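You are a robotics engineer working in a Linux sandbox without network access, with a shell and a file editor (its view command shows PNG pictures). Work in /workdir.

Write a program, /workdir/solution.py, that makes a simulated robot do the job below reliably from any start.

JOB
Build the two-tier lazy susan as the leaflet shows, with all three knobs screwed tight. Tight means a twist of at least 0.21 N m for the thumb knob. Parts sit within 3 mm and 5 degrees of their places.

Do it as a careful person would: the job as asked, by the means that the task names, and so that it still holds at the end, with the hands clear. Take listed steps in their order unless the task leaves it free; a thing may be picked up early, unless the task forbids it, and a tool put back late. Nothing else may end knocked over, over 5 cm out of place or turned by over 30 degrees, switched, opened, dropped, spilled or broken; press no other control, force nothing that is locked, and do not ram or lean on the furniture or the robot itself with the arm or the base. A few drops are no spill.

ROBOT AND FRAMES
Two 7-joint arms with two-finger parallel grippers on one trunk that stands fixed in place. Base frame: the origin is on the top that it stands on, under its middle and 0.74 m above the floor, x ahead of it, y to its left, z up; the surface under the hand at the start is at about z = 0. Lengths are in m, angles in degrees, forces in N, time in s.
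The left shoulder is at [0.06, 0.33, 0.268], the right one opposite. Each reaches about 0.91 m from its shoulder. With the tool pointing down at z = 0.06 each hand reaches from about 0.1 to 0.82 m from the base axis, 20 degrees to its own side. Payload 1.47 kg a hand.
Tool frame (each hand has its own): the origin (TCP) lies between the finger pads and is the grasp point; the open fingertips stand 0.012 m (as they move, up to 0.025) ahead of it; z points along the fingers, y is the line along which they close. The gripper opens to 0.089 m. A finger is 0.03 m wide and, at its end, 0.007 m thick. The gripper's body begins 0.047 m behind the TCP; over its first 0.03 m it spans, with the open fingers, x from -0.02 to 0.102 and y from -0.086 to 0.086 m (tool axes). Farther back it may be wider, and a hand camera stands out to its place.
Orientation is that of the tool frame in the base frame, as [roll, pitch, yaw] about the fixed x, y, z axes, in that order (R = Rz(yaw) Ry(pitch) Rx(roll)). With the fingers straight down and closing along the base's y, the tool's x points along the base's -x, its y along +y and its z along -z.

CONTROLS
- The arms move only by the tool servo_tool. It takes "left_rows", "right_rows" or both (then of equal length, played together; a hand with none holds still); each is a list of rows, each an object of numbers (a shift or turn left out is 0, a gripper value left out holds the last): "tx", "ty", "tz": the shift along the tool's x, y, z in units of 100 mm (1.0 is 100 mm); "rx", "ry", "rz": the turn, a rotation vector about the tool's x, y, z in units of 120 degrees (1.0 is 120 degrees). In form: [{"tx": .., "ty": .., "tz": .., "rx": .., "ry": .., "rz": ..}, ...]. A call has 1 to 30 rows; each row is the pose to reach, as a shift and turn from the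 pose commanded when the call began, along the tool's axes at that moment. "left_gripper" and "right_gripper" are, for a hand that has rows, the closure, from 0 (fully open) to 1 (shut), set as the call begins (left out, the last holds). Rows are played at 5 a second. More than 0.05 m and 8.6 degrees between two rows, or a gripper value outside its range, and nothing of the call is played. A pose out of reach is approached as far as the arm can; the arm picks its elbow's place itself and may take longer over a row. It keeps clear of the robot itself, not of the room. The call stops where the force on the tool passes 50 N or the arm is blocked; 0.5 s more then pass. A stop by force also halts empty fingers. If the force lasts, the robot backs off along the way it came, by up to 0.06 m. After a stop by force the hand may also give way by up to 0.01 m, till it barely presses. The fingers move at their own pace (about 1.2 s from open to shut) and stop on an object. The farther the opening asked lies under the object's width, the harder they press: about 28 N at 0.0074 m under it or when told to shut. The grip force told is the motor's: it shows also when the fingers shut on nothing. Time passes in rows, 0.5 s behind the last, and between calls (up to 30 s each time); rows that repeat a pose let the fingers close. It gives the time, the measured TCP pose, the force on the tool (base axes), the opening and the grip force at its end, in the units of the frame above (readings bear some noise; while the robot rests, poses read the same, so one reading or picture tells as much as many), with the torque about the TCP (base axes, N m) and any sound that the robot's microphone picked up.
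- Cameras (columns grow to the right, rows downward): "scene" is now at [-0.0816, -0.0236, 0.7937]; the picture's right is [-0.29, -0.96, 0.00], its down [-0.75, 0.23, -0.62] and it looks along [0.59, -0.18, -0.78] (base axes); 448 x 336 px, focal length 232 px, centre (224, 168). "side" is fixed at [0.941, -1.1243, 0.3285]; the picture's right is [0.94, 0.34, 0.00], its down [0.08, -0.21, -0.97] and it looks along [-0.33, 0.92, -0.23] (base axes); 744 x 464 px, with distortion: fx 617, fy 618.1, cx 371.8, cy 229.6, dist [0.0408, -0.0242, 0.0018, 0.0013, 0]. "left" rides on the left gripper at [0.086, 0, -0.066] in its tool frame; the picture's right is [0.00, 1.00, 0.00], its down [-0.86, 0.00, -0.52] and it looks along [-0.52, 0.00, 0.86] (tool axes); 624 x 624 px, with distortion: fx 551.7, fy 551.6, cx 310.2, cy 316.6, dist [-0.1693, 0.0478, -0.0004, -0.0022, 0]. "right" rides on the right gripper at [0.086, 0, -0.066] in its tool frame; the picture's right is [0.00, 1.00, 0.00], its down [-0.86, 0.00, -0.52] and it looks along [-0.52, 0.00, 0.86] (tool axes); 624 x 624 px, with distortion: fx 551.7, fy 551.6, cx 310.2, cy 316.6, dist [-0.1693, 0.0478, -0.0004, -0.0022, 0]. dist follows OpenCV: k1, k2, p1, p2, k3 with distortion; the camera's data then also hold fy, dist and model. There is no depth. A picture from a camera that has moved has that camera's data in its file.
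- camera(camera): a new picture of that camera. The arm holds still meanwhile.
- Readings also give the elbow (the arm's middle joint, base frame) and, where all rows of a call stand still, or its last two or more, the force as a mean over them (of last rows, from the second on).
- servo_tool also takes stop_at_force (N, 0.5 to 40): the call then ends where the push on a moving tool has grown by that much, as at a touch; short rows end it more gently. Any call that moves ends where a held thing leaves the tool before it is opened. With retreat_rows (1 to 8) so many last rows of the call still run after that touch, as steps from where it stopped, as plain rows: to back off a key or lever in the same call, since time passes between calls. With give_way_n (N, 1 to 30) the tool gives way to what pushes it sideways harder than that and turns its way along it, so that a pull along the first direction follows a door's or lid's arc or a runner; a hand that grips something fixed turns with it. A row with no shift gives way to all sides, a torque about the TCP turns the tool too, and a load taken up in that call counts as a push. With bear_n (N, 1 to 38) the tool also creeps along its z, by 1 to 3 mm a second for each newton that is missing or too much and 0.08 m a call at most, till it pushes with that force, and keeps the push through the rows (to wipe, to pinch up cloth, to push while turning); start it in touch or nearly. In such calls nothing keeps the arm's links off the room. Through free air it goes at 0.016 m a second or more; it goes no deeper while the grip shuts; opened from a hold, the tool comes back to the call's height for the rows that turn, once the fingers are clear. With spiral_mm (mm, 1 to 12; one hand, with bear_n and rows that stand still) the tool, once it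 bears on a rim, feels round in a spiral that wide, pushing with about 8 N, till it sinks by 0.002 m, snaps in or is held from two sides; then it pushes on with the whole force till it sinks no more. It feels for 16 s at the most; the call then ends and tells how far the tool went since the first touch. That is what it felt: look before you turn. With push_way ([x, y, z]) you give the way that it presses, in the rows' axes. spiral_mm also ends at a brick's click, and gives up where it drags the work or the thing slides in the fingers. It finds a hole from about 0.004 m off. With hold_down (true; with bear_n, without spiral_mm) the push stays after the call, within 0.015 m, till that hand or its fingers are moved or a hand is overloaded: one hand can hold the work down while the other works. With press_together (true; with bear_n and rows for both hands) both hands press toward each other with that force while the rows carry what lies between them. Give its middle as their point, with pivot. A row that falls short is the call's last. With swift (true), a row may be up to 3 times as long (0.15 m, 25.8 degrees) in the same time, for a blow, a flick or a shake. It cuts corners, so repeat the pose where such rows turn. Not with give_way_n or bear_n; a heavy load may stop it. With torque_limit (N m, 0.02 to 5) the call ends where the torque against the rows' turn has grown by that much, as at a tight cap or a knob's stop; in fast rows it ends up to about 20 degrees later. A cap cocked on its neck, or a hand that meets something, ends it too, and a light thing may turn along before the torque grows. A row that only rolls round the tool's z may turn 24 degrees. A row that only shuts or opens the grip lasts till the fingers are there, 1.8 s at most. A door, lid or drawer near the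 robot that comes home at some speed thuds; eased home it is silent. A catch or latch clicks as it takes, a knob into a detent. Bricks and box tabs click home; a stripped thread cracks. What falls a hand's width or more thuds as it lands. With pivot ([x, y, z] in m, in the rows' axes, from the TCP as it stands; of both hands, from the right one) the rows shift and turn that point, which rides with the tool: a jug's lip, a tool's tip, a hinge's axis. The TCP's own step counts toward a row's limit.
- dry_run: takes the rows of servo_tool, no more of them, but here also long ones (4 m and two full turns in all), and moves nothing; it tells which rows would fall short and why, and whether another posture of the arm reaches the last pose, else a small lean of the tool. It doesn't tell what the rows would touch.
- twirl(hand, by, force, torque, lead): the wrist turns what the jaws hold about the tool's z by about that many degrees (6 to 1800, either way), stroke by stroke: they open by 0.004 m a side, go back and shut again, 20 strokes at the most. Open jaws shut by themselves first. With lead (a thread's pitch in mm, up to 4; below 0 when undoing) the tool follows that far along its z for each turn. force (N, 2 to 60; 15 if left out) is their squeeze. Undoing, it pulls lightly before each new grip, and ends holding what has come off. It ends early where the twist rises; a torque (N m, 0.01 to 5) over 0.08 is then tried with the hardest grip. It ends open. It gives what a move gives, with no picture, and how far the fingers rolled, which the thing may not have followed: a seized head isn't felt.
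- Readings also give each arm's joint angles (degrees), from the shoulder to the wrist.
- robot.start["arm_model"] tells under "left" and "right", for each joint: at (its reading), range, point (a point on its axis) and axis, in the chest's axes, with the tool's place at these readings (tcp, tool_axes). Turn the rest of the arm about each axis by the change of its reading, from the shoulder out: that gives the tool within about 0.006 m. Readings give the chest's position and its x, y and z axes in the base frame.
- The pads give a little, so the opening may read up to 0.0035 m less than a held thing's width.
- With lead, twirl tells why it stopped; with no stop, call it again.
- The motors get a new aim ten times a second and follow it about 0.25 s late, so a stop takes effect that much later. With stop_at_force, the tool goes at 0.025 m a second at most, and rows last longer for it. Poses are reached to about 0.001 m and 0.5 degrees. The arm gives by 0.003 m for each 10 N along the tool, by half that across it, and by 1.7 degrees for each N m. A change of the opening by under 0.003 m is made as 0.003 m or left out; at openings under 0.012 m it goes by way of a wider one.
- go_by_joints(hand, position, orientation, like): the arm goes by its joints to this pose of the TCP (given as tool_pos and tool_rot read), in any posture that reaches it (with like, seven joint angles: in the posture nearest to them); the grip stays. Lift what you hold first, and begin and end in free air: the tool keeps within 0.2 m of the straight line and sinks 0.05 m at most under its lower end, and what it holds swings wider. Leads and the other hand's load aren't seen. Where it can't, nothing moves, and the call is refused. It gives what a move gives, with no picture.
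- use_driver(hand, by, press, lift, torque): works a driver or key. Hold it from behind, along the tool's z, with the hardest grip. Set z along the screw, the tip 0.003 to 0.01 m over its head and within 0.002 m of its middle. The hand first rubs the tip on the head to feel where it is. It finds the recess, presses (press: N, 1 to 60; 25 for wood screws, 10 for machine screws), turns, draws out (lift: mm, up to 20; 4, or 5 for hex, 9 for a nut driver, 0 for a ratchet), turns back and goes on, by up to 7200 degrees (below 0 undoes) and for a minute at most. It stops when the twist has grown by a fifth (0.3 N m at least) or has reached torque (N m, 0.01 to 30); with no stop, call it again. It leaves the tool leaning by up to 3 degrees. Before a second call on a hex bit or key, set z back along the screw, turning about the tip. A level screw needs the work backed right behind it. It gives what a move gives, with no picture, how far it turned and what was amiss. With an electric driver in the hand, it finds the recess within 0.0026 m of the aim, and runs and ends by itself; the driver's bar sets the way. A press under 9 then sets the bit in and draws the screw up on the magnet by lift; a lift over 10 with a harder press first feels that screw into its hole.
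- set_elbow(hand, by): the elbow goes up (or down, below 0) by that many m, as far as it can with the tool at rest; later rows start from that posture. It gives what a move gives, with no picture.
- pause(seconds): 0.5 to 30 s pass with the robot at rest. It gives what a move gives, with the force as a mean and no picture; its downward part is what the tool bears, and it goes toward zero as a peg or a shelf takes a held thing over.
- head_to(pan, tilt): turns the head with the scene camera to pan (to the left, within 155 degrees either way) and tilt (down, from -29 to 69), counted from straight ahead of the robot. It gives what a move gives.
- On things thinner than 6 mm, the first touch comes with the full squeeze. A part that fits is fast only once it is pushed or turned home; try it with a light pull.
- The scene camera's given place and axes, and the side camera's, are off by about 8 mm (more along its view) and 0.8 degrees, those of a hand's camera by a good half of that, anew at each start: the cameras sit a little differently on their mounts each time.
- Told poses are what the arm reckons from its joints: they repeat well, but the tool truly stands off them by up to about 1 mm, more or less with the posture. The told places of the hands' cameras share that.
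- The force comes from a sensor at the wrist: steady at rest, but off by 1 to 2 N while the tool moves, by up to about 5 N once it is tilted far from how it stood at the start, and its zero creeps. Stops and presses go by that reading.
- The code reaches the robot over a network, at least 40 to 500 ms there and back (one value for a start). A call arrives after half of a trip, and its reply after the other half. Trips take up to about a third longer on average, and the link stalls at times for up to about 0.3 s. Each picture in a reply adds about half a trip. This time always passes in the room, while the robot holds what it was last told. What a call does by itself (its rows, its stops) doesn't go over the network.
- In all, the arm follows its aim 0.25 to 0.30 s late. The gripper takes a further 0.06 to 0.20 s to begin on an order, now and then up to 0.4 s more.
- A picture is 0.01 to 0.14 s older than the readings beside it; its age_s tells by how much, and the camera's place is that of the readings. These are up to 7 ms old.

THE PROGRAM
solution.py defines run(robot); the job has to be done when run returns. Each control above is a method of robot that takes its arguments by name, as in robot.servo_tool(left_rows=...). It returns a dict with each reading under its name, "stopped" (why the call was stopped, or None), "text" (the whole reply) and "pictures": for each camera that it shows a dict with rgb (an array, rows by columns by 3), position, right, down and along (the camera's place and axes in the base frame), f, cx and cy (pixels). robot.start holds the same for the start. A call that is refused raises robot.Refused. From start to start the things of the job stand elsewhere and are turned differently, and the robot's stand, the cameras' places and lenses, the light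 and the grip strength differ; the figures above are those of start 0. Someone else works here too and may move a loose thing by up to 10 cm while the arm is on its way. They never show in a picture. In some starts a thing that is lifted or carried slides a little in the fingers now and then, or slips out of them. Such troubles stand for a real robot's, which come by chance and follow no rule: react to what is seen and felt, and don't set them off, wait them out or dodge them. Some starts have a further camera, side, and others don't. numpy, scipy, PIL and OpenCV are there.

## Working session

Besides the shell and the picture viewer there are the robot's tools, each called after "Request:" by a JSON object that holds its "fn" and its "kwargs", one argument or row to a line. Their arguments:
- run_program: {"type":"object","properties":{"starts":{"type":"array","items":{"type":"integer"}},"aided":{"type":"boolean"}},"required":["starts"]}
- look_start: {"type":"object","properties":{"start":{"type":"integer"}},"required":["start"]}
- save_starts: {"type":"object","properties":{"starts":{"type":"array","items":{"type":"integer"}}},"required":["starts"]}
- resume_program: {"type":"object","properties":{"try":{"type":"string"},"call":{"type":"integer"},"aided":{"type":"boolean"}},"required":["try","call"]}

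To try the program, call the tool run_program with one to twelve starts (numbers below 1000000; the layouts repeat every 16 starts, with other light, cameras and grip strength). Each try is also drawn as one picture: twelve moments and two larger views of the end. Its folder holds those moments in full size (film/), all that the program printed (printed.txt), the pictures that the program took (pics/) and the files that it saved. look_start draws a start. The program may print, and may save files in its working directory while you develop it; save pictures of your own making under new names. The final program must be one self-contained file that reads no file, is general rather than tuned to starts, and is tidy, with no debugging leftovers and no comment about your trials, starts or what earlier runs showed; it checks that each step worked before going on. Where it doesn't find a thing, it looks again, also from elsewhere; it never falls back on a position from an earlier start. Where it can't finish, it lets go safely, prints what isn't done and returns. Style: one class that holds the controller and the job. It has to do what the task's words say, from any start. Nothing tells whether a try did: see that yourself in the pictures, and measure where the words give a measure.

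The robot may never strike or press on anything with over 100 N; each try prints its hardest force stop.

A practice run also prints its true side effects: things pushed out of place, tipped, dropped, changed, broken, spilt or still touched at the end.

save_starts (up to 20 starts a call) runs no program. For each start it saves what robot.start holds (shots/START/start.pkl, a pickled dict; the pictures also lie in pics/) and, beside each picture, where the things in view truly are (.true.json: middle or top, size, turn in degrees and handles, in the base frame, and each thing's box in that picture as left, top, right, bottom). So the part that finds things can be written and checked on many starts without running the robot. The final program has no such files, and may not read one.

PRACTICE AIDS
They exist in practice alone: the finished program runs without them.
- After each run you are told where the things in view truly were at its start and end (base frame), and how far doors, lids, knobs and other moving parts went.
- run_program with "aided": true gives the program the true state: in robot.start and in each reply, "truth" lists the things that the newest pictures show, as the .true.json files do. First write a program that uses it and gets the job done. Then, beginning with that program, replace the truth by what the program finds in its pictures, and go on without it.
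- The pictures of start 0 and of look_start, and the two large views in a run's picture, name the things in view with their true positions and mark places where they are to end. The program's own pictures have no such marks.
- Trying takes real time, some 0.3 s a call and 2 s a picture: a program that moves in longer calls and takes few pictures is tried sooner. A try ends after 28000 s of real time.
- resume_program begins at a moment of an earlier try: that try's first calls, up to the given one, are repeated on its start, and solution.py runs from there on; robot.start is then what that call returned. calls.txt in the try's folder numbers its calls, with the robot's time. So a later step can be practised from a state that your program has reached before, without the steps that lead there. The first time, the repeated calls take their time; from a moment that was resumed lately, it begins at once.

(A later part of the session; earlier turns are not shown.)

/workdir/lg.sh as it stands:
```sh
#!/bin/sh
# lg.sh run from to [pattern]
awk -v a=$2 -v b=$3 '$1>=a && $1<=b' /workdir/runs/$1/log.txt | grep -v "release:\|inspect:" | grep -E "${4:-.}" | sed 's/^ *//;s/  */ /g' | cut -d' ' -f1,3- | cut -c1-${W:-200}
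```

Request:
{"fn": "run_program", "kwargs": {
  "starts": [67,73,38,18,77,78,79,80,81,82,83,84],
  "aided": true
}}

```text
start 67: the program ran to its end; ended at 1273 s after 566 calls; force stops 0; side effects: none; picture: runs/022_start67/film.png
truly, at the start (base frame, m): lazy susan base middle [0.478, -0.058, 0.021], turned -89.0 degrees; ball ring middle [0.61, 0.175, 0.014], turned 90.0 degrees; lower tier middle [0.501, -0.387, 0.021], turned 156.0 degrees; square post middle [0.664, -0.216, 0.066], turned 86.0 degrees; square post middle [0.664, -0.281, 0.066], turned 86.0 degrees; square post middle [0.66, -0.346, 0.066], turned 86.0 degrees; upper tier middle [0.482, 0.303, 0.017], turned 55.0 degrees; thumb knob middle [0.64, 0.295, 0.024], turned -90.0 degrees; thumb knob middle [0.662, 0.393, 0.024], turned 149.0 degrees; thumb knob middle [0.627, 0.009, 0.015], turned 112.0 degrees; upper tier board middle [0.525, 0.26, 0.005], turned 90.0 degrees; lazy susan leaflet middle [0.22, -0.074, 0.133], turned 93.0 degrees
truly, at the end (base frame, m): lazy susan base middle [0.478, -0.058, 0.021], turned -89.0 degrees; ball ring middle [0.478, -0.058, 0.017], turned 64.0 degrees; lower tier middle [0.478, -0.058, 0.034], turned -160.0 degrees; square post middle [0.413, -0.046, 0.083], turned 167.0 degrees; square post middle [0.521, -0.007, 0.083], turned 138.0 degrees; square post middle [0.501, -0.12, 0.083], turned 107.0 degrees; upper tier middle [0.48, -0.058, 0.134], turned 80.0 degrees; thumb knob middle [0.501, -0.12, 0.145], turned -150.0 degrees; thumb knob middle [0.413, -0.046, 0.145], turned 87.0 degrees; thumb knob middle [0.521, -0.007, 0.145], turned 39.0 degrees; lower tier board middle [0.551, -0.319, 0.011], turned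 86.0 degrees; small yellow t-shirt middle [0.302, 0.561, 0.032], its own corners (two of the hem, then the upper outer ends) [[0.381, 0.565, 0.001], [0.309, 0.557, 0.001], [0.253, 0.659, 0.001], [0.357, 0.484, 0.001]], the middle of its top edge [0.218, 0.584, 0.005], 21% lying open; upper tier board middle [0.525, 0.26, 0.005], turned 90.0 degrees
143 Setback: the post slipped out of the fingers
224 Setback: the post slipped out of the fingers
566 The lazy susan is built.

start 73: the program ran to its end; ended at 1348 s after 606 calls; force stops 0; side effects: none; picture: runs/022_start73/film.png
truly, at the start (base frame, m): lazy susan base middle [0.539, -0.042, 0.021], turned -75.0 degrees; ball ring middle [0.627, 0.193, 0.014], turned 101.0 degrees; lower tier middle [0.501, -0.367, 0.021], turned 119.0 degrees; square post middle [0.625, -0.215, 0.066], turned 99.0 degrees; square post middle [0.64, -0.278, 0.066], turned 99.0 degrees; square post middle [0.651, -0.343, 0.066], turned 99.0 degrees; upper tier middle [0.477, 0.294, 0.017], turned 66.0 degrees; thumb knob middle [0.633, 0.316, 0.024], turned -79.0 degrees; thumb knob middle [0.679, 0.38, 0.015], turned 66.0 degrees; thumb knob middle [0.519, 0.144, 0.024], turned -79.0 degrees; upper tier board middle [0.527, 0.26, 0.005], turned 101.0 degrees; lazy susan leaflet middle [0.21, -0.05, 0.133], turned 92.0 degrees
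truly, at the end (base frame, m): lazy susan base middle [0.539, -0.042, 0.021], turned -75.0 degrees; ball ring middle [0.539, -0.042, 0.017], turned 67.0 degrees; lower tier middle [0.539, -0.042, 0.034], turned 171.0 degrees; square post middle [0.601, -0.018, 0.083], turned 110.0 degrees; square post middle [0.487, -0.001, 0.084], turned 140.0 degrees; square post middle [0.529, -0.107, 0.083], turned 79.0 degrees; upper tier middle [0.539, -0.042, 0.134], turned 52.0 degrees; thumb knob middle [0.529, -0.107, 0.145], turned -139.0 degrees; thumb knob middle [0.601, -0.019, 0.145], turned 7.0 degrees; thumb knob middle [0.487, -0.001, 0.146], turned -101.0 degrees; lower tier board middle [0.539, -0.341, 0.011], turned 99.0 degrees; small yellow t-shirt middle [0.302, 0.561, 0.032], its own corners (two of the hem, then the upper outer ends) [[0.381, 0.565, 0.001], [0.309, 0.557, 0.001], [0.253, 0.659, 0.001], [0.357, 0.484, 0.001]], the middle of its top edge [0.218, 0.584, 0.005], 21% lying open; upper tier board middle [0.527, 0.26, 0.005], turned 101.0 degrees
286 Setback: the knob isn't where it was
606 The lazy susan is built.

start 38: the program ran to its end; ended at 1402 s after 692 calls; force stops 0; side effects: none; picture: runs/022_start38/film.png
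truly, at the start (base frame, m): lazy susan base middle [0.567, 0.082, 0.021], turned -76.0 degrees; ball ring middle [0.624, 0.285, 0.014], turned 90.0 degrees; lower tier middle [0.516, -0.234, 0.021], turned 109.0 degrees; square post middle [0.667, -0.108, 0.066], turned 89.0 degrees; square post middle [0.67, -0.173, 0.066], turned 89.0 degrees; square post middle [0.668, -0.238, 0.066], turned 89.0 degrees; upper tier middle [0.495, 0.412, 0.017], turned 55.0 degrees; thumb knob middle [0.653, 0.405, 0.024], turned -90.0 degrees; thumb knob middle [0.679, 0.47, 0.024], turned 1.0 degrees; thumb knob middle [0.424, 0.246, 0.024], turned -172.0 degrees; lower tier board middle [0.559, -0.215, 0.011], turned 89.0 degrees; upper tier board middle [0.538, 0.37, 0.005], turned 90.0 degrees; lazy susan leaflet middle [0.216, -0.003, 0.133], turned 72.0 degrees
truly, at the end (base frame, m): lazy susan base middle [0.567, 0.082, 0.021], turned -76.0 degrees; ball ring middle [0.567, 0.082, 0.017], turned 10.0 degrees; lower tier middle [0.566, 0.081, 0.034], turned 117.0 degrees; square post middle [0.57, 0.147, 0.083], turned 84.0 degrees; square post middle [0.622, 0.045, 0.083], turned 144.0 degrees; square post middle [0.507, 0.051, 0.083], turned 114.0 degrees; upper tier middle [0.566, 0.08, 0.134], turned -4.0 degrees; thumb knob middle [0.622, 0.044, 0.145], turned -140.0 degrees; thumb knob middle [0.507, 0.051, 0.145], turned -62.0 degrees; thumb knob middle [0.571, 0.147, 0.145], turned 138.0 degrees; upper tier board middle [0.538, 0.37, 0.005], turned 90.0 degrees; small yellow t-shirt middle [0.302, 0.661, 0.032], its own corners (two of the hem, then the upper outer ends) [[0.381, 0.665, 0.001], [0.309, 0.657, 0.001], [0.253, 0.759, 0.001], [0.357, 0.584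, 0.001]], the middle of its top edge [0.218, 0.684, 0.005], 21% lying open; lower tier board middle [0.559, -0.215, 0.011], turned 89.0 degrees
80 Setback: a move was cut short: stopped in row 10 (left hand): the held thing left the tool; the commanded pose is now the measured one
146 Setback: the lower tier isn't where it was
201 Setback: a move was cut short: stopped in row 6 (right hand): the held thing left the tool; the commanded pose is now the measured one
692 The lazy susan is built.

start 18: the program ran to its end; ended at 1192 s after 569 calls; force stops 0; side effects: none; picture: runs/022_start18/film.png
truly, at the start (base frame, m): lazy susan base middle [0.53, -0.067, 0.021], turned -8.0 degrees; ball ring middle [0.67, 0.141, 0.014], turned 96.0 degrees; lower tier middle [0.547, -0.409, 0.021], turned 175.0 degrees; square post middle [0.715, -0.236, 0.066], turned 89.0 degrees; square post middle [0.719, -0.301, 0.066], turned 89.0 degrees; square post middle [0.717, -0.366, 0.066], turned 89.0 degrees; upper tier middle [0.529, 0.255, 0.017], turned 61.0 degrees; thumb knob middle [0.687, 0.263, 0.024], turned -84.0 degrees; thumb knob middle [0.694, 0.361, 0.024], turned 12.0 degrees; thumb knob middle [0.558, 0.077, 0.024], turned 164.0 degrees; upper tier board middle [0.577, 0.217, 0.005], turned 96.0 degrees; lazy susan leaflet middle [0.29, -0.193, 0.133], turned 82.0 degrees; small yellow t-shirt middle [0.352, 0.511, 0.032], its own corners (two of the hem, then the upper outer ends) [[0.431, 0.515, 0.001], [0.359, 0.507, 0.001], [0.303, 0.609, 0.001], [0.407, 0.434, 0.001]], the middle of its top edge [0.268, 0.534, 0.005], 21% lying open
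truly, at the end (base frame, m): lazy susan base middle [0.529, -0.067, 0.021], turned -8.0 degrees; ball ring middle [0.529, -0.066, 0.017], turned 66.0 degrees; lower tier middle [0.53, -0.067, 0.034], turned -116.0 degrees; square post middle [0.589, -0.095, 0.083], turned 152.0 degrees; square post middle [0.525, -0.001, 0.083], turned 91.0 degrees; square post middle [0.475, -0.104, 0.083], turned 122.0 degrees; upper tier middle [0.529, -0.066, 0.134], turned 124.0 degrees; thumb knob middle [0.589, -0.095, 0.145], turned -143.0 degrees; thumb knob middle [0.525, -0.001, 0.145], turned -39.0 degrees; thumb knob middle [0.475, -0.103, 0.145], turned 98.0 degrees; small yellow t-shirt middle [0.352, 0.511, 0.032], its own corners (two of the hem, then the upper outer ends) [[0.431, 0.515, 0.001], [0.359, 0.507, 0.001], [0.303, 0.609, 0.001], [0.407, 0.434, 0.001]], the middle of its top edge [0.268, 0.534, 0.005], 21% lying open; lower tier board middle [0.608, -0.344, 0.011], turned 89.0 degrees; upper tier board middle [0.577, 0.217, 0.005], turned 96.0 degrees
569 The lazy susan is built.

start 77: the program did not end by itself; ended at 1011 s after 471 calls; force stops 0; side effects: lazy upper is still touched; picture: runs/022_start77/film.png
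truly, at the start (base frame, m): lazy susan base middle [0.493, -0.019, 0.021], turned -60.0 degrees; ball ring middle [0.61, 0.175, 0.014], turned 90.0 degrees; lower tier middle [0.419, -0.388, 0.021], turned -62.0 degrees; square post middle [0.63, -0.21, 0.066], turned 90.0 degrees; square post middle [0.635, -0.275, 0.066], turned 90.0 degrees; square post middle [0.635, -0.34, 0.066], turned 90.0 degrees; upper tier middle [0.482, 0.303, 0.017], turned 55.0 degrees; thumb knob middle [0.662, 0.292, 0.024], turned -128.0 degrees; thumb knob middle [0.717, 0.391, 0.015], turned -167.0 degrees; thumb knob middle [0.495, 0.148, 0.024], turned -90.0 degrees; small yellow t-shirt middle [0.302, 0.561, 0.032], its own corners (two of the hem, then the upper outer ends) [[0.381, 0.565, 0.001], [0.309, 0.557, 0.001], [0.253, 0.659, 0.001], [0.357, 0.484, 0.001]], the middle of its top edge [0.218, 0.584, 0.005], 21% lying open; lazy susan leaflet middle [0.223, -0.002, 0.133], turned 87.0 degrees; lower tier board middle [0.525, -0.32, 0.011], turned 90.0 degrees
truly, at the end (base frame, m): lazy susan base middle [0.493, -0.019, 0.021], turned -60.0 degrees; ball ring middle [0.493, -0.018, 0.017], turned 74.0 degrees; lower tier middle [0.493, -0.019, 0.034], turned -37.0 degrees; square post middle [0.533, 0.033, 0.083], turned -37.0 degrees; square post middle [0.428, -0.011, 0.083], turned 83.0 degrees; square post middle [0.519, -0.08, 0.083], turned 113.0 degrees; upper tier middle [0.493, -0.019, 0.165], turned -15.0 degrees; thumb knob middle [0.662, 0.292, 0.024], turned -128.0 degrees; thumb knob middle [0.717, 0.391, 0.015], turned -167.0 degrees; thumb knob middle [0.495, 0.148, 0.024], turned -90.0 degrees; lower tier board middle [0.525, -0.32, 0.011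], turned 90.0 degrees; lazy susan leaflet middle [0.223, -0.002, 0.133], turned 87.0 degrees; upper tier board middle [0.525, 0.26, 0.005], turned 90.0 degrees
truly, parts that move: small pizza box left front ear turns from 90 (shut) to 0 (open) degrees: -0 at the start, -0 to -0 on the way, -0 at the end
203 Setback: a move was cut short: stopped in row 10 (right hand): the held thing left the tool; the commanded pose is now the measured one
418 Setback: the upper tier didn't go into its place

start 78: the program ran to its end; ended at 2069 s after 821 calls; force stops 0; side effects: none; picture: runs/022_start78/film.png
truly, at the start (base frame, m): lazy susan base middle [0.547, -0.056, 0.021], turned -97.0 degrees; ball ring middle [0.66, 0.175, 0.014], turned 90.0 degrees; lower tier middle [0.518, -0.391, 0.021], turned -138.0 degrees; square post middle [0.68, -0.21, 0.066], turned 90.0 degrees; square post middle [0.685, -0.275, 0.066], turned 90.0 degrees; square post middle [0.685, -0.34, 0.066], turned 90.0 degrees; upper tier middle [0.532, 0.303, 0.017], turned 55.0 degrees; thumb knob middle [0.69, 0.295, 0.024], turned -90.0 degrees; thumb knob middle [0.717, 0.358, 0.024], turned -169.0 degrees; thumb knob middle [0.545, 0.148, 0.024], turned -90.0 degrees; small yellow t-shirt middle [0.352, 0.561, 0.032], its own corners (two of the hem, then the upper outer ends) [[0.431, 0.565, 0.001], [0.359, 0.557, 0.001], [0.303, 0.659, 0.001], [0.407, 0.484, 0.001]], the middle of its top edge [0.268, 0.584, 0.005], 21% lying open
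truly, at the end (base frame, m): lazy susan base middle [0.547, -0.056, 0.021], turned -97.0 degrees; ball ring middle [0.547, -0.056, 0.017], turned 75.0 degrees; lower tier middle [0.547, -0.056, 0.034], turned 54.0 degrees; square post middle [0.493, -0.018, 0.083], turned -38.0 degrees; square post middle [0.607, -0.029, 0.083], turned -68.0 degrees; square post middle [0.54, -0.122, 0.083], turned -98.0 degrees; upper tier middle [0.548, -0.056, 0.134], turned 175.0 degrees; thumb knob middle [0.493, -0.018, 0.145], turned -46.0 degrees; thumb knob middle [0.607, -0.029, 0.145], turned -58.0 degrees; thumb knob middle [0.54, -0.122, 0.145], turned 50.0 degrees; small yellow t-shirt middle [0.352, 0.561, 0.032], its own corners (two of the hem, then the upper outer ends) [[0.431, 0.565, 0.001], [0.359, 0.557, 0.001], [0.303, 0.659, 0.001], [0.407, 0.484, 0.001]], the middle of its top edge [0.268, 0.584, 0.005], 21% lying open; lower tier board middle [0.575, -0.321, 0.011], turned 90.0 degrees; upper tier board middle [0.575, 0.26, 0.005], turned 90.0 degrees
275 Setback: the knob isn't where it was
386 Setback: a knob has left its place
491 Setback: the knob can't be brought to its place
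821 The lazy susan is built.

start 79: the program ran to its end; ended at 1272 s after 656 calls; force stops 0; side effects: none; picture: runs/022_start79/film.png
truly, at the start (base frame, m): lazy susan base middle [0.557, -0.03, 0.021], turned -56.0 degrees; ball ring middle [0.61, 0.175, 0.014], turned 90.0 degrees; lower tier middle [0.479, -0.388, 0.021], turned 26.0 degrees; square post middle [0.642, -0.214, 0.066], turned 90.0 degrees; square post middle [0.647, -0.279, 0.066], turned 90.0 degrees; square post middle [0.647, -0.344, 0.066], turned 90.0 degrees; upper tier middle [0.482, 0.303, 0.017], turned 55.0 degrees; thumb knob middle [0.64, 0.295, 0.024], turned -90.0 degrees; thumb knob middle [0.648, 0.377, 0.024], turned -163.0 degrees; thumb knob middle [0.473, 0.124, 0.024], turned 34.0 degrees; upper tier board middle [0.525, 0.26, 0.005], turned 90.0 degrees; lazy susan leaflet middle [0.202, -0.038, 0.133], turned 90.0 degrees
truly, at the end (base frame, m): lazy susan base middle [0.557, -0.03, 0.021], turned -56.0 degrees; ball ring middle [0.557, -0.03, 0.017], turned 75.0 degrees; lower tier middle [0.556, -0.03, 0.034], turned 71.0 degrees; square post middle [0.494, -0.008, 0.083], turned 158.0 degrees; square post middle [0.569, -0.095, 0.083], turned 98.0 degrees; square post middle [0.607, 0.013, 0.083], turned 128.0 degrees; upper tier middle [0.557, -0.03, 0.134], turned 71.0 degrees; thumb knob middle [0.607, 0.013, 0.145], turned -143.0 degrees; thumb knob middle [0.569, -0.095, 0.145], turned 123.0 degrees; thumb knob middle [0.494, -0.008, 0.145], turned -82.0 degrees; lower tier board middle [0.537, -0.324, 0.011], turned 90.0 degrees; small yellow t-shirt middle [0.302, 0.561, 0.032], its own corners (two of the hem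, then the upper outer ends) [[0.381, 0.565, 0.001], [0.309, 0.557, 0.001], [0.253, 0.659, 0.001], [0.357, 0.484, 0.001]], the middle of its top edge [0.218, 0.584, 0.005], 21% lying open; upper tier board middle [0.525, 0.26, 0.005], turned 90.0 degrees
109 Setback: the lower tier isn't where it was
656 The lazy susan is built.

start 80: the program ran to its end; ended at 1162 s after 588 calls; force stops 0; side effects: none; picture: runs/022_start80/film.png
truly, at the start (base frame, m): lazy susan base middle [0.538, -0.164, 0.021], turned 109.0 degrees; ball ring middle [0.66, 0.025, 0.014], turned 90.0 degrees; lower tier middle [0.464, -0.532, 0.021], turned -66.0 degrees; square post middle [0.683, -0.347, 0.066], turned 91.0 degrees; square post middle [0.688, -0.412, 0.066], turned 91.0 degrees; square post middle [0.689, -0.477, 0.066], turned 91.0 degrees; upper tier middle [0.484, 0.203, 0.017], turned -91.0 degrees; thumb knob middle [0.66, 0.177, 0.024], turned 6.0 degrees; thumb knob middle [0.717, 0.217, 0.024], turned -18.0 degrees; thumb knob middle [0.488, 0.007, 0.024], turned 93.0 degrees; upper tier board middle [0.575, 0.11, 0.005], turned 90.0 degrees; lower tier board middle [0.579, -0.458, 0.011], turned 91.0 degrees; lazy susan leaflet middle [0.256, -0.152, 0.133], turned 83.0 degrees; small yellow t-shirt middle [0.352, 0.411, 0.032], its own corners (two of the hem, then the upper outer ends) [[0.431, 0.415, 0.001], [0.359, 0.407, 0.001], [0.303, 0.509, 0.001], [0.407, 0.334, 0.001]], the middle of its top edge [0.268, 0.434, 0.005], 21% lying open
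truly, at the end (base frame, m): lazy susan base middle [0.538, -0.164, 0.021], turned 109.0 degrees; ball ring middle [0.538, -0.164, 0.017], turned 90.0 degrees; lower tier middle [0.538, -0.164, 0.034], turned 16.0 degrees; square post middle [0.52, -0.101, 0.083], turned 106.0 degrees; square post middle [0.492, -0.212, 0.083], turned 134.0 degrees; square post middle [0.602, -0.181, 0.083], turned 75.0 degrees; upper tier middle [0.537, -0.165, 0.134], turned -104.0 degrees; thumb knob middle [0.52, -0.101, 0.151], turned -23.0 degrees; thumb knob middle [0.431, 0.302, 0.012], turned 22.0 degrees; thumb knob middle [0.602, -0.181, 0.151], turned 3.0 degrees; lower tier board middle [0.579, -0.458, 0.011], turned 91.0 degrees; small yellow t-shirt middle [0.352, 0.411, 0.032], its own corners (two of the hem, then the upper outer ends) [[0.431, 0.415, 0.001], [0.359, 0.407, 0.001], [0.303, 0.509, 0.001], [0.407, 0.334, 0.001]], the middle of its top edge [0.268, 0.434, 0.005], 21% lying open
314 Setback: a move was cut short: stopped in row 5 (left hand): the held thing left the tool; the commanded pose is now the measured one
386 Setback: the knob isn't where it was
419 Setback: no hand can take hold of the knob
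452 Setback: no hand can take hold of the knob
485 Setback: no hand can take hold of the knob
518 Setback: no hand can take hold of the knob
551 Setback: no hand can take hold of the knob
584 Setback: no hand can take hold of the knob
588 Not done: fit each knob; tighten knob 1; tighten knob 2; tighten knob 3; check the knobs

start 81: the program ran to its end; ended at 1340 s after 650 calls; force stops 0; side effects: none; picture: runs/022_start81/film.png
truly, at the start (base frame, m): lazy susan base middle [0.521, 0.246, 0.021], turned -25.0 degrees; ball ring middle [0.66, 0.425, 0.014], turned 90.0 degrees; lower tier middle [0.546, 0.012, 0.021], turned 169.0 degrees; square post middle [0.677, 0.031, 0.066], turned 89.0 degrees; square post middle [0.681, -0.034, 0.066], turned 89.0 degrees; square post middle [0.68, -0.099, 0.066], turned 89.0 degrees; upper tier middle [0.473, 0.552, 0.017], turned -91.0 degrees; thumb knob middle [0.703, 0.527, 0.024], turned -18.0 degrees; thumb knob middle [0.612, 0.65, 0.024], turned -14.0 degrees; thumb knob middle [0.689, 0.328, 0.015], turned -23.0 degrees; lazy susan leaflet middle [0.264, 0.109, 0.133], turned 100.0 degrees; upper tier board middle [0.575, 0.51, 0.005], turned 90.0 degrees; lower tier board middle [0.571, -0.078, 0.011], turned 89.0 degrees; small yellow t-shirt middle [0.352, 0.811, 0.032], its own corners (two of the hem, then the upper outer ends) [[0.431, 0.815, 0.001], [0.359, 0.807, 0.001], [0.303, 0.909, 0.001], [0.407, 0.734, 0.001]], the middle of its top edge [0.268, 0.834, 0.005], 21% lying open
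truly, at the end (base frame, m): lazy susan base middle [0.521, 0.246, 0.021], turned -25.0 degrees; ball ring middle [0.522, 0.246, 0.017], turned 75.0 degrees; lower tier middle [0.521, 0.246, 0.034], turned 164.0 degrees; square post middle [0.504, 0.182, 0.083], turned 72.0 degrees; square post middle [0.585, 0.262, 0.083], turned 102.0 degrees; square post middle [0.476, 0.293, 0.084], turned 131.0 degrees; upper tier middle [0.521, 0.245, 0.134], turned 164.0 degrees; thumb knob middle [0.476, 0.293, 0.145], turned -128.0 degrees; thumb knob middle [0.585, 0.262, 0.145], turned -140.0 degrees; thumb knob middle [0.504, 0.182, 0.145], turned -56.0 degrees; upper tier board middle [0.575, 0.51, 0.005], turned 90.0 degrees
650 The lazy susan is built.

start 82: the program ran to its end; ended at 1394 s after 632 calls; force stops 0; side effects: none; picture: runs/022_start82/film.png
truly, at the start (base frame, m): lazy susan base middle [0.53, -0.067, 0.021], turned -8.0 degrees; ball ring middle [0.67, 0.141, 0.014], turned 96.0 degrees; lower tier middle [0.547, -0.409, 0.021], turned 175.0 degrees; square post middle [0.715, -0.236, 0.066], turned 89.0 degrees; square post middle [0.719, -0.301, 0.066], turned 89.0 degrees; square post middle [0.717, -0.366, 0.066], turned 89.0 degrees; upper tier middle [0.529, 0.255, 0.017], turned 61.0 degrees; thumb knob middle [0.687, 0.263, 0.024], turned -84.0 degrees; thumb knob middle [0.694, 0.361, 0.024], turned 12.0 degrees; thumb knob middle [0.558, 0.077, 0.024], turned 164.0 degrees; small yellow t-shirt middle [0.352, 0.511, 0.032], its own corners (two of the hem, then the upper outer ends) [[0.431, 0.515, 0.001], [0.359, 0.507, 0.001], [0.303, 0.609, 0.001], [0.407, 0.434, 0.001]], the middle of its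 top edge [0.268, 0.534, 0.005], 21% lying open
truly, at the end (base frame, m): lazy susan base middle [0.53, -0.067, 0.021], turned -8.0 degrees; ball ring middle [0.53, -0.067, 0.017], turned 81.0 degrees; lower tier middle [0.53, -0.067, 0.034], turned -137.0 degrees; square post middle [0.549, -0.004, 0.083], turned 161.0 degrees; square post middle [0.575, -0.116, 0.083], turned 131.0 degrees; square post middle [0.466, -0.082, 0.083], turned 100.0 degrees; upper tier middle [0.529, -0.068, 0.134], turned 104.0 degrees; thumb knob middle [0.549, -0.005, 0.145], turned -134.0 degrees; thumb knob middle [0.466, -0.083, 0.145], turned -53.0 degrees; thumb knob middle [0.575, -0.116, 0.145], turned 84.0 degrees; small yellow t-shirt middle [0.352, 0.511, 0.032], its own corners (two of the hem, then the upper outer ends) [[0.431, 0.515, 0.001], [0.359, 0.507, 0.001], [0.303, 0.609, 0.001], [0.407, 0.434, 0.001]], the middle of its top edge [0.268, 0.534, 0.005], 21% lying open; lower tier board middle [0.607, -0.343, 0.011], turned 89.0 degrees; upper tier board middle [0.577, 0.217, 0.005], turned 96.0 degrees
128 Setback: a move was cut short: stopped in row 7 (right hand): the held thing left the tool; the commanded pose is now the measured one
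632 The lazy susan is built.

start 83: the program ran to its end; ended at 1418 s after 667 calls; force stops 0; side effects: none; picture: runs/022_start83/film.png
truly, at the start (base frame, m): lazy susan base middle [0.478, -0.058, 0.021], turned -89.0 degrees; ball ring middle [0.61, 0.175, 0.014], turned 90.0 degrees; lower tier middle [0.501, -0.387, 0.021], turned 156.0 degrees; square post middle [0.664, -0.216, 0.066], turned 86.0 degrees; square post middle [0.664, -0.281, 0.066], turned 86.0 degrees; square post middle [0.66, -0.346, 0.066], turned 86.0 degrees; upper tier middle [0.482, 0.303, 0.017], turned 55.0 degrees; thumb knob middle [0.64, 0.295, 0.024], turned -90.0 degrees; thumb knob middle [0.662, 0.393, 0.024], turned 149.0 degrees; thumb knob middle [0.627, 0.009, 0.015], turned 112.0 degrees; lazy susan leaflet middle [0.22, -0.074, 0.133], turned 93.0 degrees; upper tier board middle [0.525, 0.26, 0.005], turned 90.0 degrees; lower tier board middle [0.551, -0.319, 0.011], turned 86.0 degrees
truly, at the end (base frame, m): lazy susan base middle [0.478, -0.058, 0.021], turned -89.0 degrees; ball ring middle [0.478, -0.059, 0.017], turned 60.0 degrees; lower tier middle [0.478, -0.058, 0.034], turned 165.0 degrees; square post middle [0.461, -0.122, 0.083], turned 72.0 degrees; square post middle [0.542, -0.041, 0.083], turned 103.0 degrees; square post middle [0.431, -0.011, 0.084], turned 132.0 degrees; upper tier middle [0.478, -0.058, 0.134], turned 45.0 degrees; thumb knob middle [0.461, -0.122, 0.145], turned -164.0 degrees; thumb knob middle [0.431, -0.012, 0.145], turned 85.0 degrees; thumb knob middle [0.542, -0.041, 0.145], turned 76.0 degrees; lower tier board middle [0.551, -0.319, 0.011], turned 86.0 degrees; small yellow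 t-shirt middle [0.302, 0.561, 0.032], its own corners (two of the hem, then the upper outer ends) [[0.381, 0.565, 0.001], [0.309, 0.557, 0.001], [0.253, 0.659, 0.001], [0.357, 0.484, 0.001]], the middle of its top edge [0.218, 0.584, 0.005], 21% lying open; upper tier board middle [0.525, 0.26, 0.005], turned 90.0 degrees
81 Setback: a move was cut short: stopped in row 7 (left hand): the held thing left the tool; the commanded pose is now the measured one
255 Setback: a move was cut short: stopped in row 5 (right hand): the held thing left the tool; the commanded pose is now the measured one
667 The lazy susan is built.

start 84: the program ran to its end; ended at 1229 s after 476 calls; force stops 0; side effects: none; picture: runs/022_start84/film.png
truly, at the start (base frame, m): lazy susan base middle [0.552, -0.053, 0.021], turned -68.0 degrees; ball ring middle [0.624, 0.19, 0.014], turned 94.0 degrees; lower tier middle [0.517, -0.391, 0.021], turned -169.0 degrees; square post middle [0.624, -0.22, 0.066], turned 97.0 degrees; square post middle [0.636, -0.284, 0.066], turned 97.0 degrees; square post middle [0.643, -0.349, 0.066], turned 97.0 degrees; upper tier middle [0.487, 0.309, 0.017], turned 59.0 degrees; thumb knob middle [0.645, 0.312, 0.024], turned -86.0 degrees; thumb knob middle [0.636, 0.376, 0.024], turned -86.0 degrees; thumb knob middle [0.621, 0.083, 0.015], turned 171.0 degrees; lazy susan leaflet middle [0.225, -0.054, 0.133], turned 94.0 degrees; lower tier board middle [0.532, -0.341, 0.011], turned 97.0 degrees; upper tier board middle [0.533, 0.269, 0.005], turned 94.0 degrees
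truly, at the end (base frame, m): lazy susan base middle [0.552, -0.053, 0.021], turned -68.0 degrees; ball ring middle [0.553, -0.054, 0.017], turned 81.0 degrees; lower tier middle [0.552, -0.053, 0.034], turned -89.0 degrees; square post middle [0.519, 0.004, 0.083], turned 121.0 degrees; square post middle [0.531, -0.165, 0.041], turned 82.0 degrees; square post middle [0.618, -0.052, 0.083], turned 90.0 degrees; upper tier middle [0.487, 0.309, 0.017], turned 59.0 degrees; thumb knob middle [0.645, 0.312, 0.024], turned -86.0 degrees; thumb knob middle [0.636, 0.376, 0.024], turned -86.0 degrees; thumb knob middle [0.621, 0.083, 0.015], turned 171.0 degrees; lower tier board middle [0.532, -0.342, 0.011], turned 97.0 degrees; small yellow t-shirt middle [0.302, 0.561, 0.032], its own corners (two of the hem, then the upper outer ends) [[0.381, 0.565, 0.001], [0.309, 0.557, 0.001], [0.253, 0.659, 0.001], [0.357, 0.484, 0.001]], the middle of its top edge [0.218, 0.584, 0.005], 21% lying open; upper tier board middle [0.533, 0.269, 0.005], turned 94.0 degrees
169 Setback: a move was cut short: stopped in row 12 (right hand): the held thing left the tool; the commanded pose is now the measured one
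222 Setback: a move was cut short: stopped in row 8 (right hand): the held thing left the tool; the commanded pose is now the measured one
288 Setback: no loose post was seen
332 Setback: the fingers met something above the post
370 Setback: the post isn't where it was
408 Setback: the post isn't where it was
441 Setback: no loose post was seen
472 Setback: no loose post was seen
476 Not done: fit each post; fit each upper tier; fit each knob; tighten knob 1; tighten knob 2; tighten knob 3; check the knobs
```

```bash
cd /workdir; ls runs/022_start77; cat runs/022_start77/printed.txt | tail; tail -3 runs/022_start77/calls.txt | cut -c1-300; W=200 ./lg.sh 022_start77 300 480 | cut -c1-220
```

```text
calls.txt
film
film.png
log.txt
moves.txt
pics
pics.pkl
printed.txt
solution.py
203 Setback: a move was cut short: stopped in row 10 (right hand): the held thing left the tool; the commanded pose is now the measured one
418 Setback: the upper tier didn't go into its place
469 1009.2 s servo_tool
470 1010.7 s servo_tool
471 1010.9 s camera
305 refit [v303 v305] lower tier (492.9 -18.6 23.9 y-46.0 t0.0) 0.009 [ ] [ ] => (492.7 -18.2 23.7 y-46.0 t0.2) T<493.0 -19.0 22.0 y-16.0 t0> 
305 refit [v303 v305] post (538.5 -65.7 27.7 y-46.0 t0.0) 0.009 => (538.4 -65.7 28.5 y-45.0 t0.0) T<538.0 -67.0 26.0 y134.0 t0> 
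305 refit [v303 v305] post (510.8 45.2 27.7 y74.0 t0.0) 0.009 => (510.8 45.4 28.5 y74.6 t0.0) T<511.0 45.0 26.0 y-16.0 t0> 
305 refit [v303 v305] post (428.6 -34.2 27.7 y-166.0 t0.0) 0.009 => (428.6 -34.2 28.8 y-165.1 t0.0) T<429.0 -34.0 26.0 y105.0 t0> 
305 refit [v303 v305] lower tier (492.7 -18.2 23.7 y-46.0 t0.0) 0.009 [ ] [] => (492.7 -18.2 23.7 y-46.0 t0.1) T<493.0 -19.0 22.0 y-16.0 t0> 
305 inspect => None axis (492.7 -18.2 1.7 y-46.0 t0.0) built [(66.0 0.0 26.0 y0.0 t0.0) (-33.0 57.2 26.0 y120.0 t0.0) (-33.0 -57.2 26.0 y-120.0 t0.0)] 
305 add: upper tier
305 pick: Plan[0.7 right upper tier at (482.5 302.0 10.9 y25.1 t0.5) tool (390.2 285.8 40.3 y100.1 t179.5) -> (492.7 -18.2 127.7 y-46.0 t0.0) tool (447.3 63.5 157.7 y29.0 t180.0)]
310 refit [v310] upper tier (482.5 302.0 10.9 y25.1 t0.5) => (481.6 304.0 11.0 y25.3 t0.1) T<482.0 303.0 9.0 y55.0 t0> 
310 refit [v310] upper tier (481.6 304.0 11.0 y25.3 t0.1) => (481.6 304.0 11.0 y25.4 t0.1) T<482.0 303.0 9.0 y55.0 t0> 
312 refit [v310 v312] upper tier (481.6 304.0 11.0 y25.3 t0.1) => (481.6 304.0 11.0 y25.3 t0.1) T<482.0 303.0 9.0 y55.0 t0> 
312 refit [v312] upper tier (481.6 304.0 11.0 y25.3 t0.1) => (481.6 303.7 10.7 y25.2 t0.3) T<482.0 303.0 9.0 y55.0 t0> 
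315 steady_force => [0. 0.1 0.2] 
319 seat_load: (492.7 -18.2 127.7 y-46.0 t0.0)
321 held_pose [v321] upper tier (0.3 93.3 32.7 y75.1 t178.6) => (-0.4 90.7 48.0 y74.9 t172.6) world (489.7 -14.5 147.0 y-45.5 t6.3)T<491.0 -15.0 133.0 y-15.0 t7> 
321 sight_seat v321 => (0.0 0.0 0.0 y0.0 t0.0) 
323 held_pose [v321 v323] upper tier (0.3 93.3 32.7 y75.1 t178.6) => (-0.6 90.5 46.8 y75.3 t172.2) world (492.2 -19.6 146.4 y-46.6 t0.7)T<493.0 -19.0 145.0 y-16.0 t0> 
323 sight_seat v323 => (0.0 0.0 0.0 y0.0 t0.0) 
325 steady_force => [ 0.1 0. -2. ] 
326 lower_load (492.7 -18.2 127.7 y-46.0 t0.0) 0.019 => True 
333 refit [v331 v333] upper tier (492.7 -18.2 127.7 y-46.0 t0.0) 0.009 [ ] => (492.7 -19.2 142.3 y-45.6 t0.2) T<493.0 -20.0 140.0 y-16.0 t0> 
333 inspect => None axis (492.7 -18.2 1.7 y-46.0 t0.0) built [] 
333 pick: Plan[0.1 right upper tier at (492.7 -19.2 142.3 y-45.6 t0.2) tool (446.8 62.2 172.4 y29.4 t179.8) -> (492.7 -18.2 127.7 y-46.0 t0.0) tool (447.3 63.5 157.7 y29.0 t180.0)]
336 refit [v336] upper tier (492.7 -19.2 142.3 y-45.6 t0.2) => (492.9 -19.3 141.9 y-45.7 t0.2) T<493.0 -20.0 140.0 y-16.0 t0> 
336 refit [v336] upper tier (492.9 -19.3 141.9 y-45.7 t0.2) => (492.9 -19.3 141.9 y-45.7 t0.1) T<493.0 -20.0 140.0 y-16.0 t0> 
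338 refit [v336 v338] upper tier (492.9 -19.3 141.9 y-45.7 t0.2) => (492.9 -19.0 141.8 y-45.8 t0.5) T<493.0 -20.0 140.0 y-16.0 t0> 
338 refit [v338] upper tier (492.9 -19.0 141.8 y-45.8 t0.5) => (493.1 -18.7 142.0 y-45.8 t0.2) T<493.0 -20.0 140.0 y-16.0 t0> 
341 steady_force => [0.3 0. 0.2] 
345 seat_load: (492.7 -18.2 127.7 y-46.0 t0.0)
347 held_pose [v347] upper tier (0.9 93.2 33.1 y74.6 t178.3) => (0.3 92.3 34.8 y75.2 t177.4) world (492.9 -17.6 158.1 y-46.4 t1.0)T<493.0 -18.0 153.0 y-17.0 t1> 
347 sight_seat v347 => (0.0 0.0 0.0 y0.0 t0.0) 
349 held_pose [v347 v349] upper tier (0.9 93.2 33.1 y74.6 t178.3) => (0.3 92.2 35.1 y75.1 t177.2) world (491.7 -17.5 147.5 y-45.9 t0.3)T<492.0 -18.0 144.0 y-16.0 t1> 
349 sight_seat v349 => (0.0 0.0 0.0 y0.0 t0.0) 
351 steady_force => [ 0.2 0.3 -1.5] 
352 lower_load (492.7 -18.2 127.7 y-46.0 t0.0) 0.019 => False 
354 held_pose [v349 v354] upper tier (0.9 93.2 33.1 y74.6 t178.3) => (0.3 92.3 34.4 y75.1 t177.7) world (492.9 -18.3 147.8 y-45.9 t0.2)T<493.0 -19.0 146.0 y-16.0 t0> 
354 sight_seat v354 => (0.0 0.0 0.0 y0.0 t0.0) 
356 steady_force => [ 0. 0.1 -1.5] 
357 lower_load (492.7 -18.2 127.7 y-46.0 t0.0) 0.019 => False 
359 held_pose [v354 v359] upper tier (0.9 93.2 33.1 y74.6 t178.3) => (0.3 92.3 34.4 y75.1 t177.7) world (492.9 -17.4 147.3 y-45.9 t0.1)T<493.0 -18.0 145.0 y-16.0 t0> 
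359 sight_seat v359 => (0.0 0.0 0.0 y0.0 t0.0) 
361 steady_force => [ 0.3 0.3 -1.6] 
362 lower_load (493.7 -17.6 127.7 y-46.0 t0.0) 0.019 => False 
364 held_pose [v359 v364] upper tier (0.9 93.2 33.1 y74.6 t178.3) => (0.3 92.2 34.1 y75.0 t177.8) world (493.4 -17.3 147.6 y-45.9 t0.1)T<493.0 -18.0 145.0 y-16.0 t0> 
364 sight_seat v364 => (0.0 0.0 0.0 y0.0 t0.0) 
366 steady_force => [ 0.1 0.1 -1.5] 
367 lower_load (491.6 -18.8 127.7 y-46.0 t0.0) 0.019 => False 
369 held_pose [v364 v369] upper tier (0.9 93.2 33.1 y74.6 t178.3) => (0.4 92.3 34.0 y75.0 t177.8) world (492.4 -17.8 147.4 y-45.8 t0.1)T<492.0 -19.0 144.0 y-16.0 t1> 
369 sight_seat v369 => (0.0 0.0 0.0 y0.0 t0.0) 
371 steady_force => [ 0. -0.1 -1.7] 
372 lower_load (493.3 -19.3 127.7 y-46.0 t0.0) 0.019 => False 
374 held_pose [v369 v374] upper tier (0.9 93.2 33.1 y74.6 t178.3) => (0.3 92.2 33.9 y75.0 t177.9) world (492.2 -17.9 147.6 y-45.9 t0.2)T<492.0 -19.0 144.0 y-16.0 t0> 
374 sight_seat v374 => (0.0 0.0 0.0 y0.0 t0.0) 
376 steady_force => [ 0.2 0. -1.6] 
377 lower_load (492.1 -17.2 127.7 y-46.0 t0.0) 0.019 => False 
379 held_pose [v374 v379] upper tier (0.9 93.2 33.1 y74.6 t178.3) => (0.3 92.2 34.0 y75.0 t177.8) world (491.9 -17.3 147.3 y-45.9 t0.4)T<492.0 -18.0 143.0 y-16.0 t1> 
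379 sight_seat v379 => (0.0 0.0 0.0 y0.0 t0.0) 
381 steady_force => [ 0. 0.2 -1.5] 
382 lower_load (492.7 -18.2 127.7 y-44.6 t0.0) 0.019 => False 
384 held_pose [v379 v384] upper tier (0.9 93.2 33.1 y74.6 t178.3) => (0.3 92.2 33.9 y75.1 t177.8) world (493.1 -17.7 147.7 y-45.7 t0.3)T<493.0 -19.0 144.0 y-16.0 t1> 
384 sight_seat v384 => (0.0 0.0 0.0 y0.0 t0.0) 
386 steady_force => [ 0.1 0.1 -1.5] 
387 lower_load (492.7 -18.2 127.7 y-47.4 t0.0) 0.019 => False 
389 held_pose [v384 v389] upper tier (0.9 93.2 33.1 y74.6 t178.3) => (0.3 92.2 34.0 y75.0 t177.8) world (492.8 -17.3 147.2 y-45.8 t0.4)T<493.0 -18.0 143.0 y-16.0 t1> 
389 sight_seat v389 => (0.0 0.0 0.0 y0.0 t0.0) 
391 steady_force => [-0.1 0. -1.5] 
392 lower_load (495.0 -16.9 127.7 y-46.0 t0.0) 0.019 => False 
394 held_pose [v389 v394] upper tier (0.9 93.2 33.1 y74.6 t178.3) => (0.3 92.2 33.8 y75.1 t177.9) world (492.1 -17.9 147.5 y-46.4 t0.1)T<492.0 -19.0 145.0 y-17.0 t0> 
394 sight_seat v394 => (0.0 0.0 0.0 y0.0 t0.0) 
396 steady_force => [ 0.2 0.3 -1.5] 
397 lower_load (490.3 -19.5 127.7 y-46.0 t0.0) 0.019 => False 
399 held_pose [v394 v399] upper tier (0.9 93.2 33.1 y74.6 t178.3) => (0.2 92.2 33.9 y75.1 t177.8) world (492.9 -17.3 147.3 y-45.9 t0.2)T<493.0 -18.0 144.0 y-16.0 t1> 
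399 sight_seat v399 => (0.0 0.0 0.0 y0.0 t0.0) 
401 steady_force => [ 0.2 0. -1.5] 
402 lower_load (492.7 -18.2 127.7 y-43.2 t0.0) 0.019 => False 
404 held_pose [v399 v404] upper tier (0.9 93.2 33.1 y74.6 t178.3) => (0.3 92.2 33.7 y75.0 t177.8) world (493.2 -17.1 147.8 y-45.4 t0.2)T<493.0 -18.0 144.0 y-16.0 t1> 
404 sight_seat v404 => (0.0 0.0 0.0 y0.0 t0.0) 
406 steady_force => [ 0.1 0.2 -1.4] 
407 lower_load (492.7 -18.2 127.7 y-48.8 t0.0) 0.019 => False 
409 held_pose [v404 v409] upper tier (0.9 93.2 33.1 y74.6 t178.3) => (0.2 92.2 33.6 y75.0 t177.9) world (491.7 -18.7 147.4 y-46.0 t0.5)T<492.0 -20.0 143.0 y-16.0 t1> 
409 sight_seat v409 => (0.0 0.0 0.0 y0.0 t0.0) 
411 steady_force => [ 0. 0.2 -1.2] 
412 lower_load (496.5 -16.1 127.7 y-46.0 t0.0) 0.019 => False 
414 held_pose [v409 v414] upper tier (0.9 93.2 33.1 y74.6 t178.3) => (0.2 92.1 33.7 y74.9 t177.7) world (492.3 -17.5 146.8 y-46.0 t0.6)T<492.0 -19.0 143.0 y-16.0 t1> 
414 sight_seat v414 => (0.0 0.0 0.0 y0.0 t0.0) 
416 steady_force => [ 0.1 0.4 -1.5] 
417 lower_load (488.8 -20.4 127.7 y-46.0 t0.0) 0.019 => False 
418 PRINT Setback: the upper tier didn't go into its place
418 let_go:
418 put_down: (492.9 -19.0 141.8 y-45.8 t0.5)
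424 survey:
448 take_stock [v427 v429 v431 v433 v435 v440 v442 v444 v446 v448] => None axis (492.7 -18.2 1.7 y-46.0 t0.0) {ring:[] lower tier:[] post:[] upper tier:[(492.2 -18.8 141.9 y-45.8 t1.4)] knob:[(662.4 2
448 add: upper tier
455 refit [v453 v455] upper tier (492.7 -18.2 127.7 y-46.0 t0.0) 0.009 [ ] => (493.1 -20.2 141.9 y-45.7 t0.3) T<493.0 -19.0 140.0 y-16.0 t0> 
455 inspect => None axis (492.7 -18.2 1.7 y-46.0 t0.0) built [] 
457 pick: Plan[0.4 left upper tier at (493.1 -20.2 141.9 y-45.7 t0.3) tool (492.0 -113.7 171.6 y-0.7 t179.7) -> (492.7 -18.2 127.7 y-46.0 t0.0) tool (491.0 -111.7 157.7 y-1.0 t180.0)]
460 refit [v460] upper tier (493.1 -20.2 141.9 y-45.7 t0.3) => (492.8 -20.3 141.6 y-45.7 t0.1) T<493.0 -19.0 140.0 y-16.0 t0> 
460 refit [v460] upper tier (492.8 -20.3 141.6 y-45.7 t0.1) => (492.8 -20.3 141.6 y-45.7 t0.1) T<493.0 -19.0 140.0 y-16.0 t0> 
462 refit [v460 v462] upper tier (492.8 -20.3 141.6 y-45.7 t0.1) => (492.8 -20.4 141.8 y-45.8 t0.2) T<493.0 -19.0 140.0 y-16.0 t0> 
462 refit [v462] upper tier (492.8 -20.4 141.8 y-45.8 t0.2) => (492.3 -20.3 141.6 y-45.5 t0.3) T<493.0 -19.0 140.0 y-16.0 t0> 
465 steady_force => [-1.4 0.2 0.4] 
469 seat_load: (492.7 -18.2 127.7 y-46.0 t0.0)
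```

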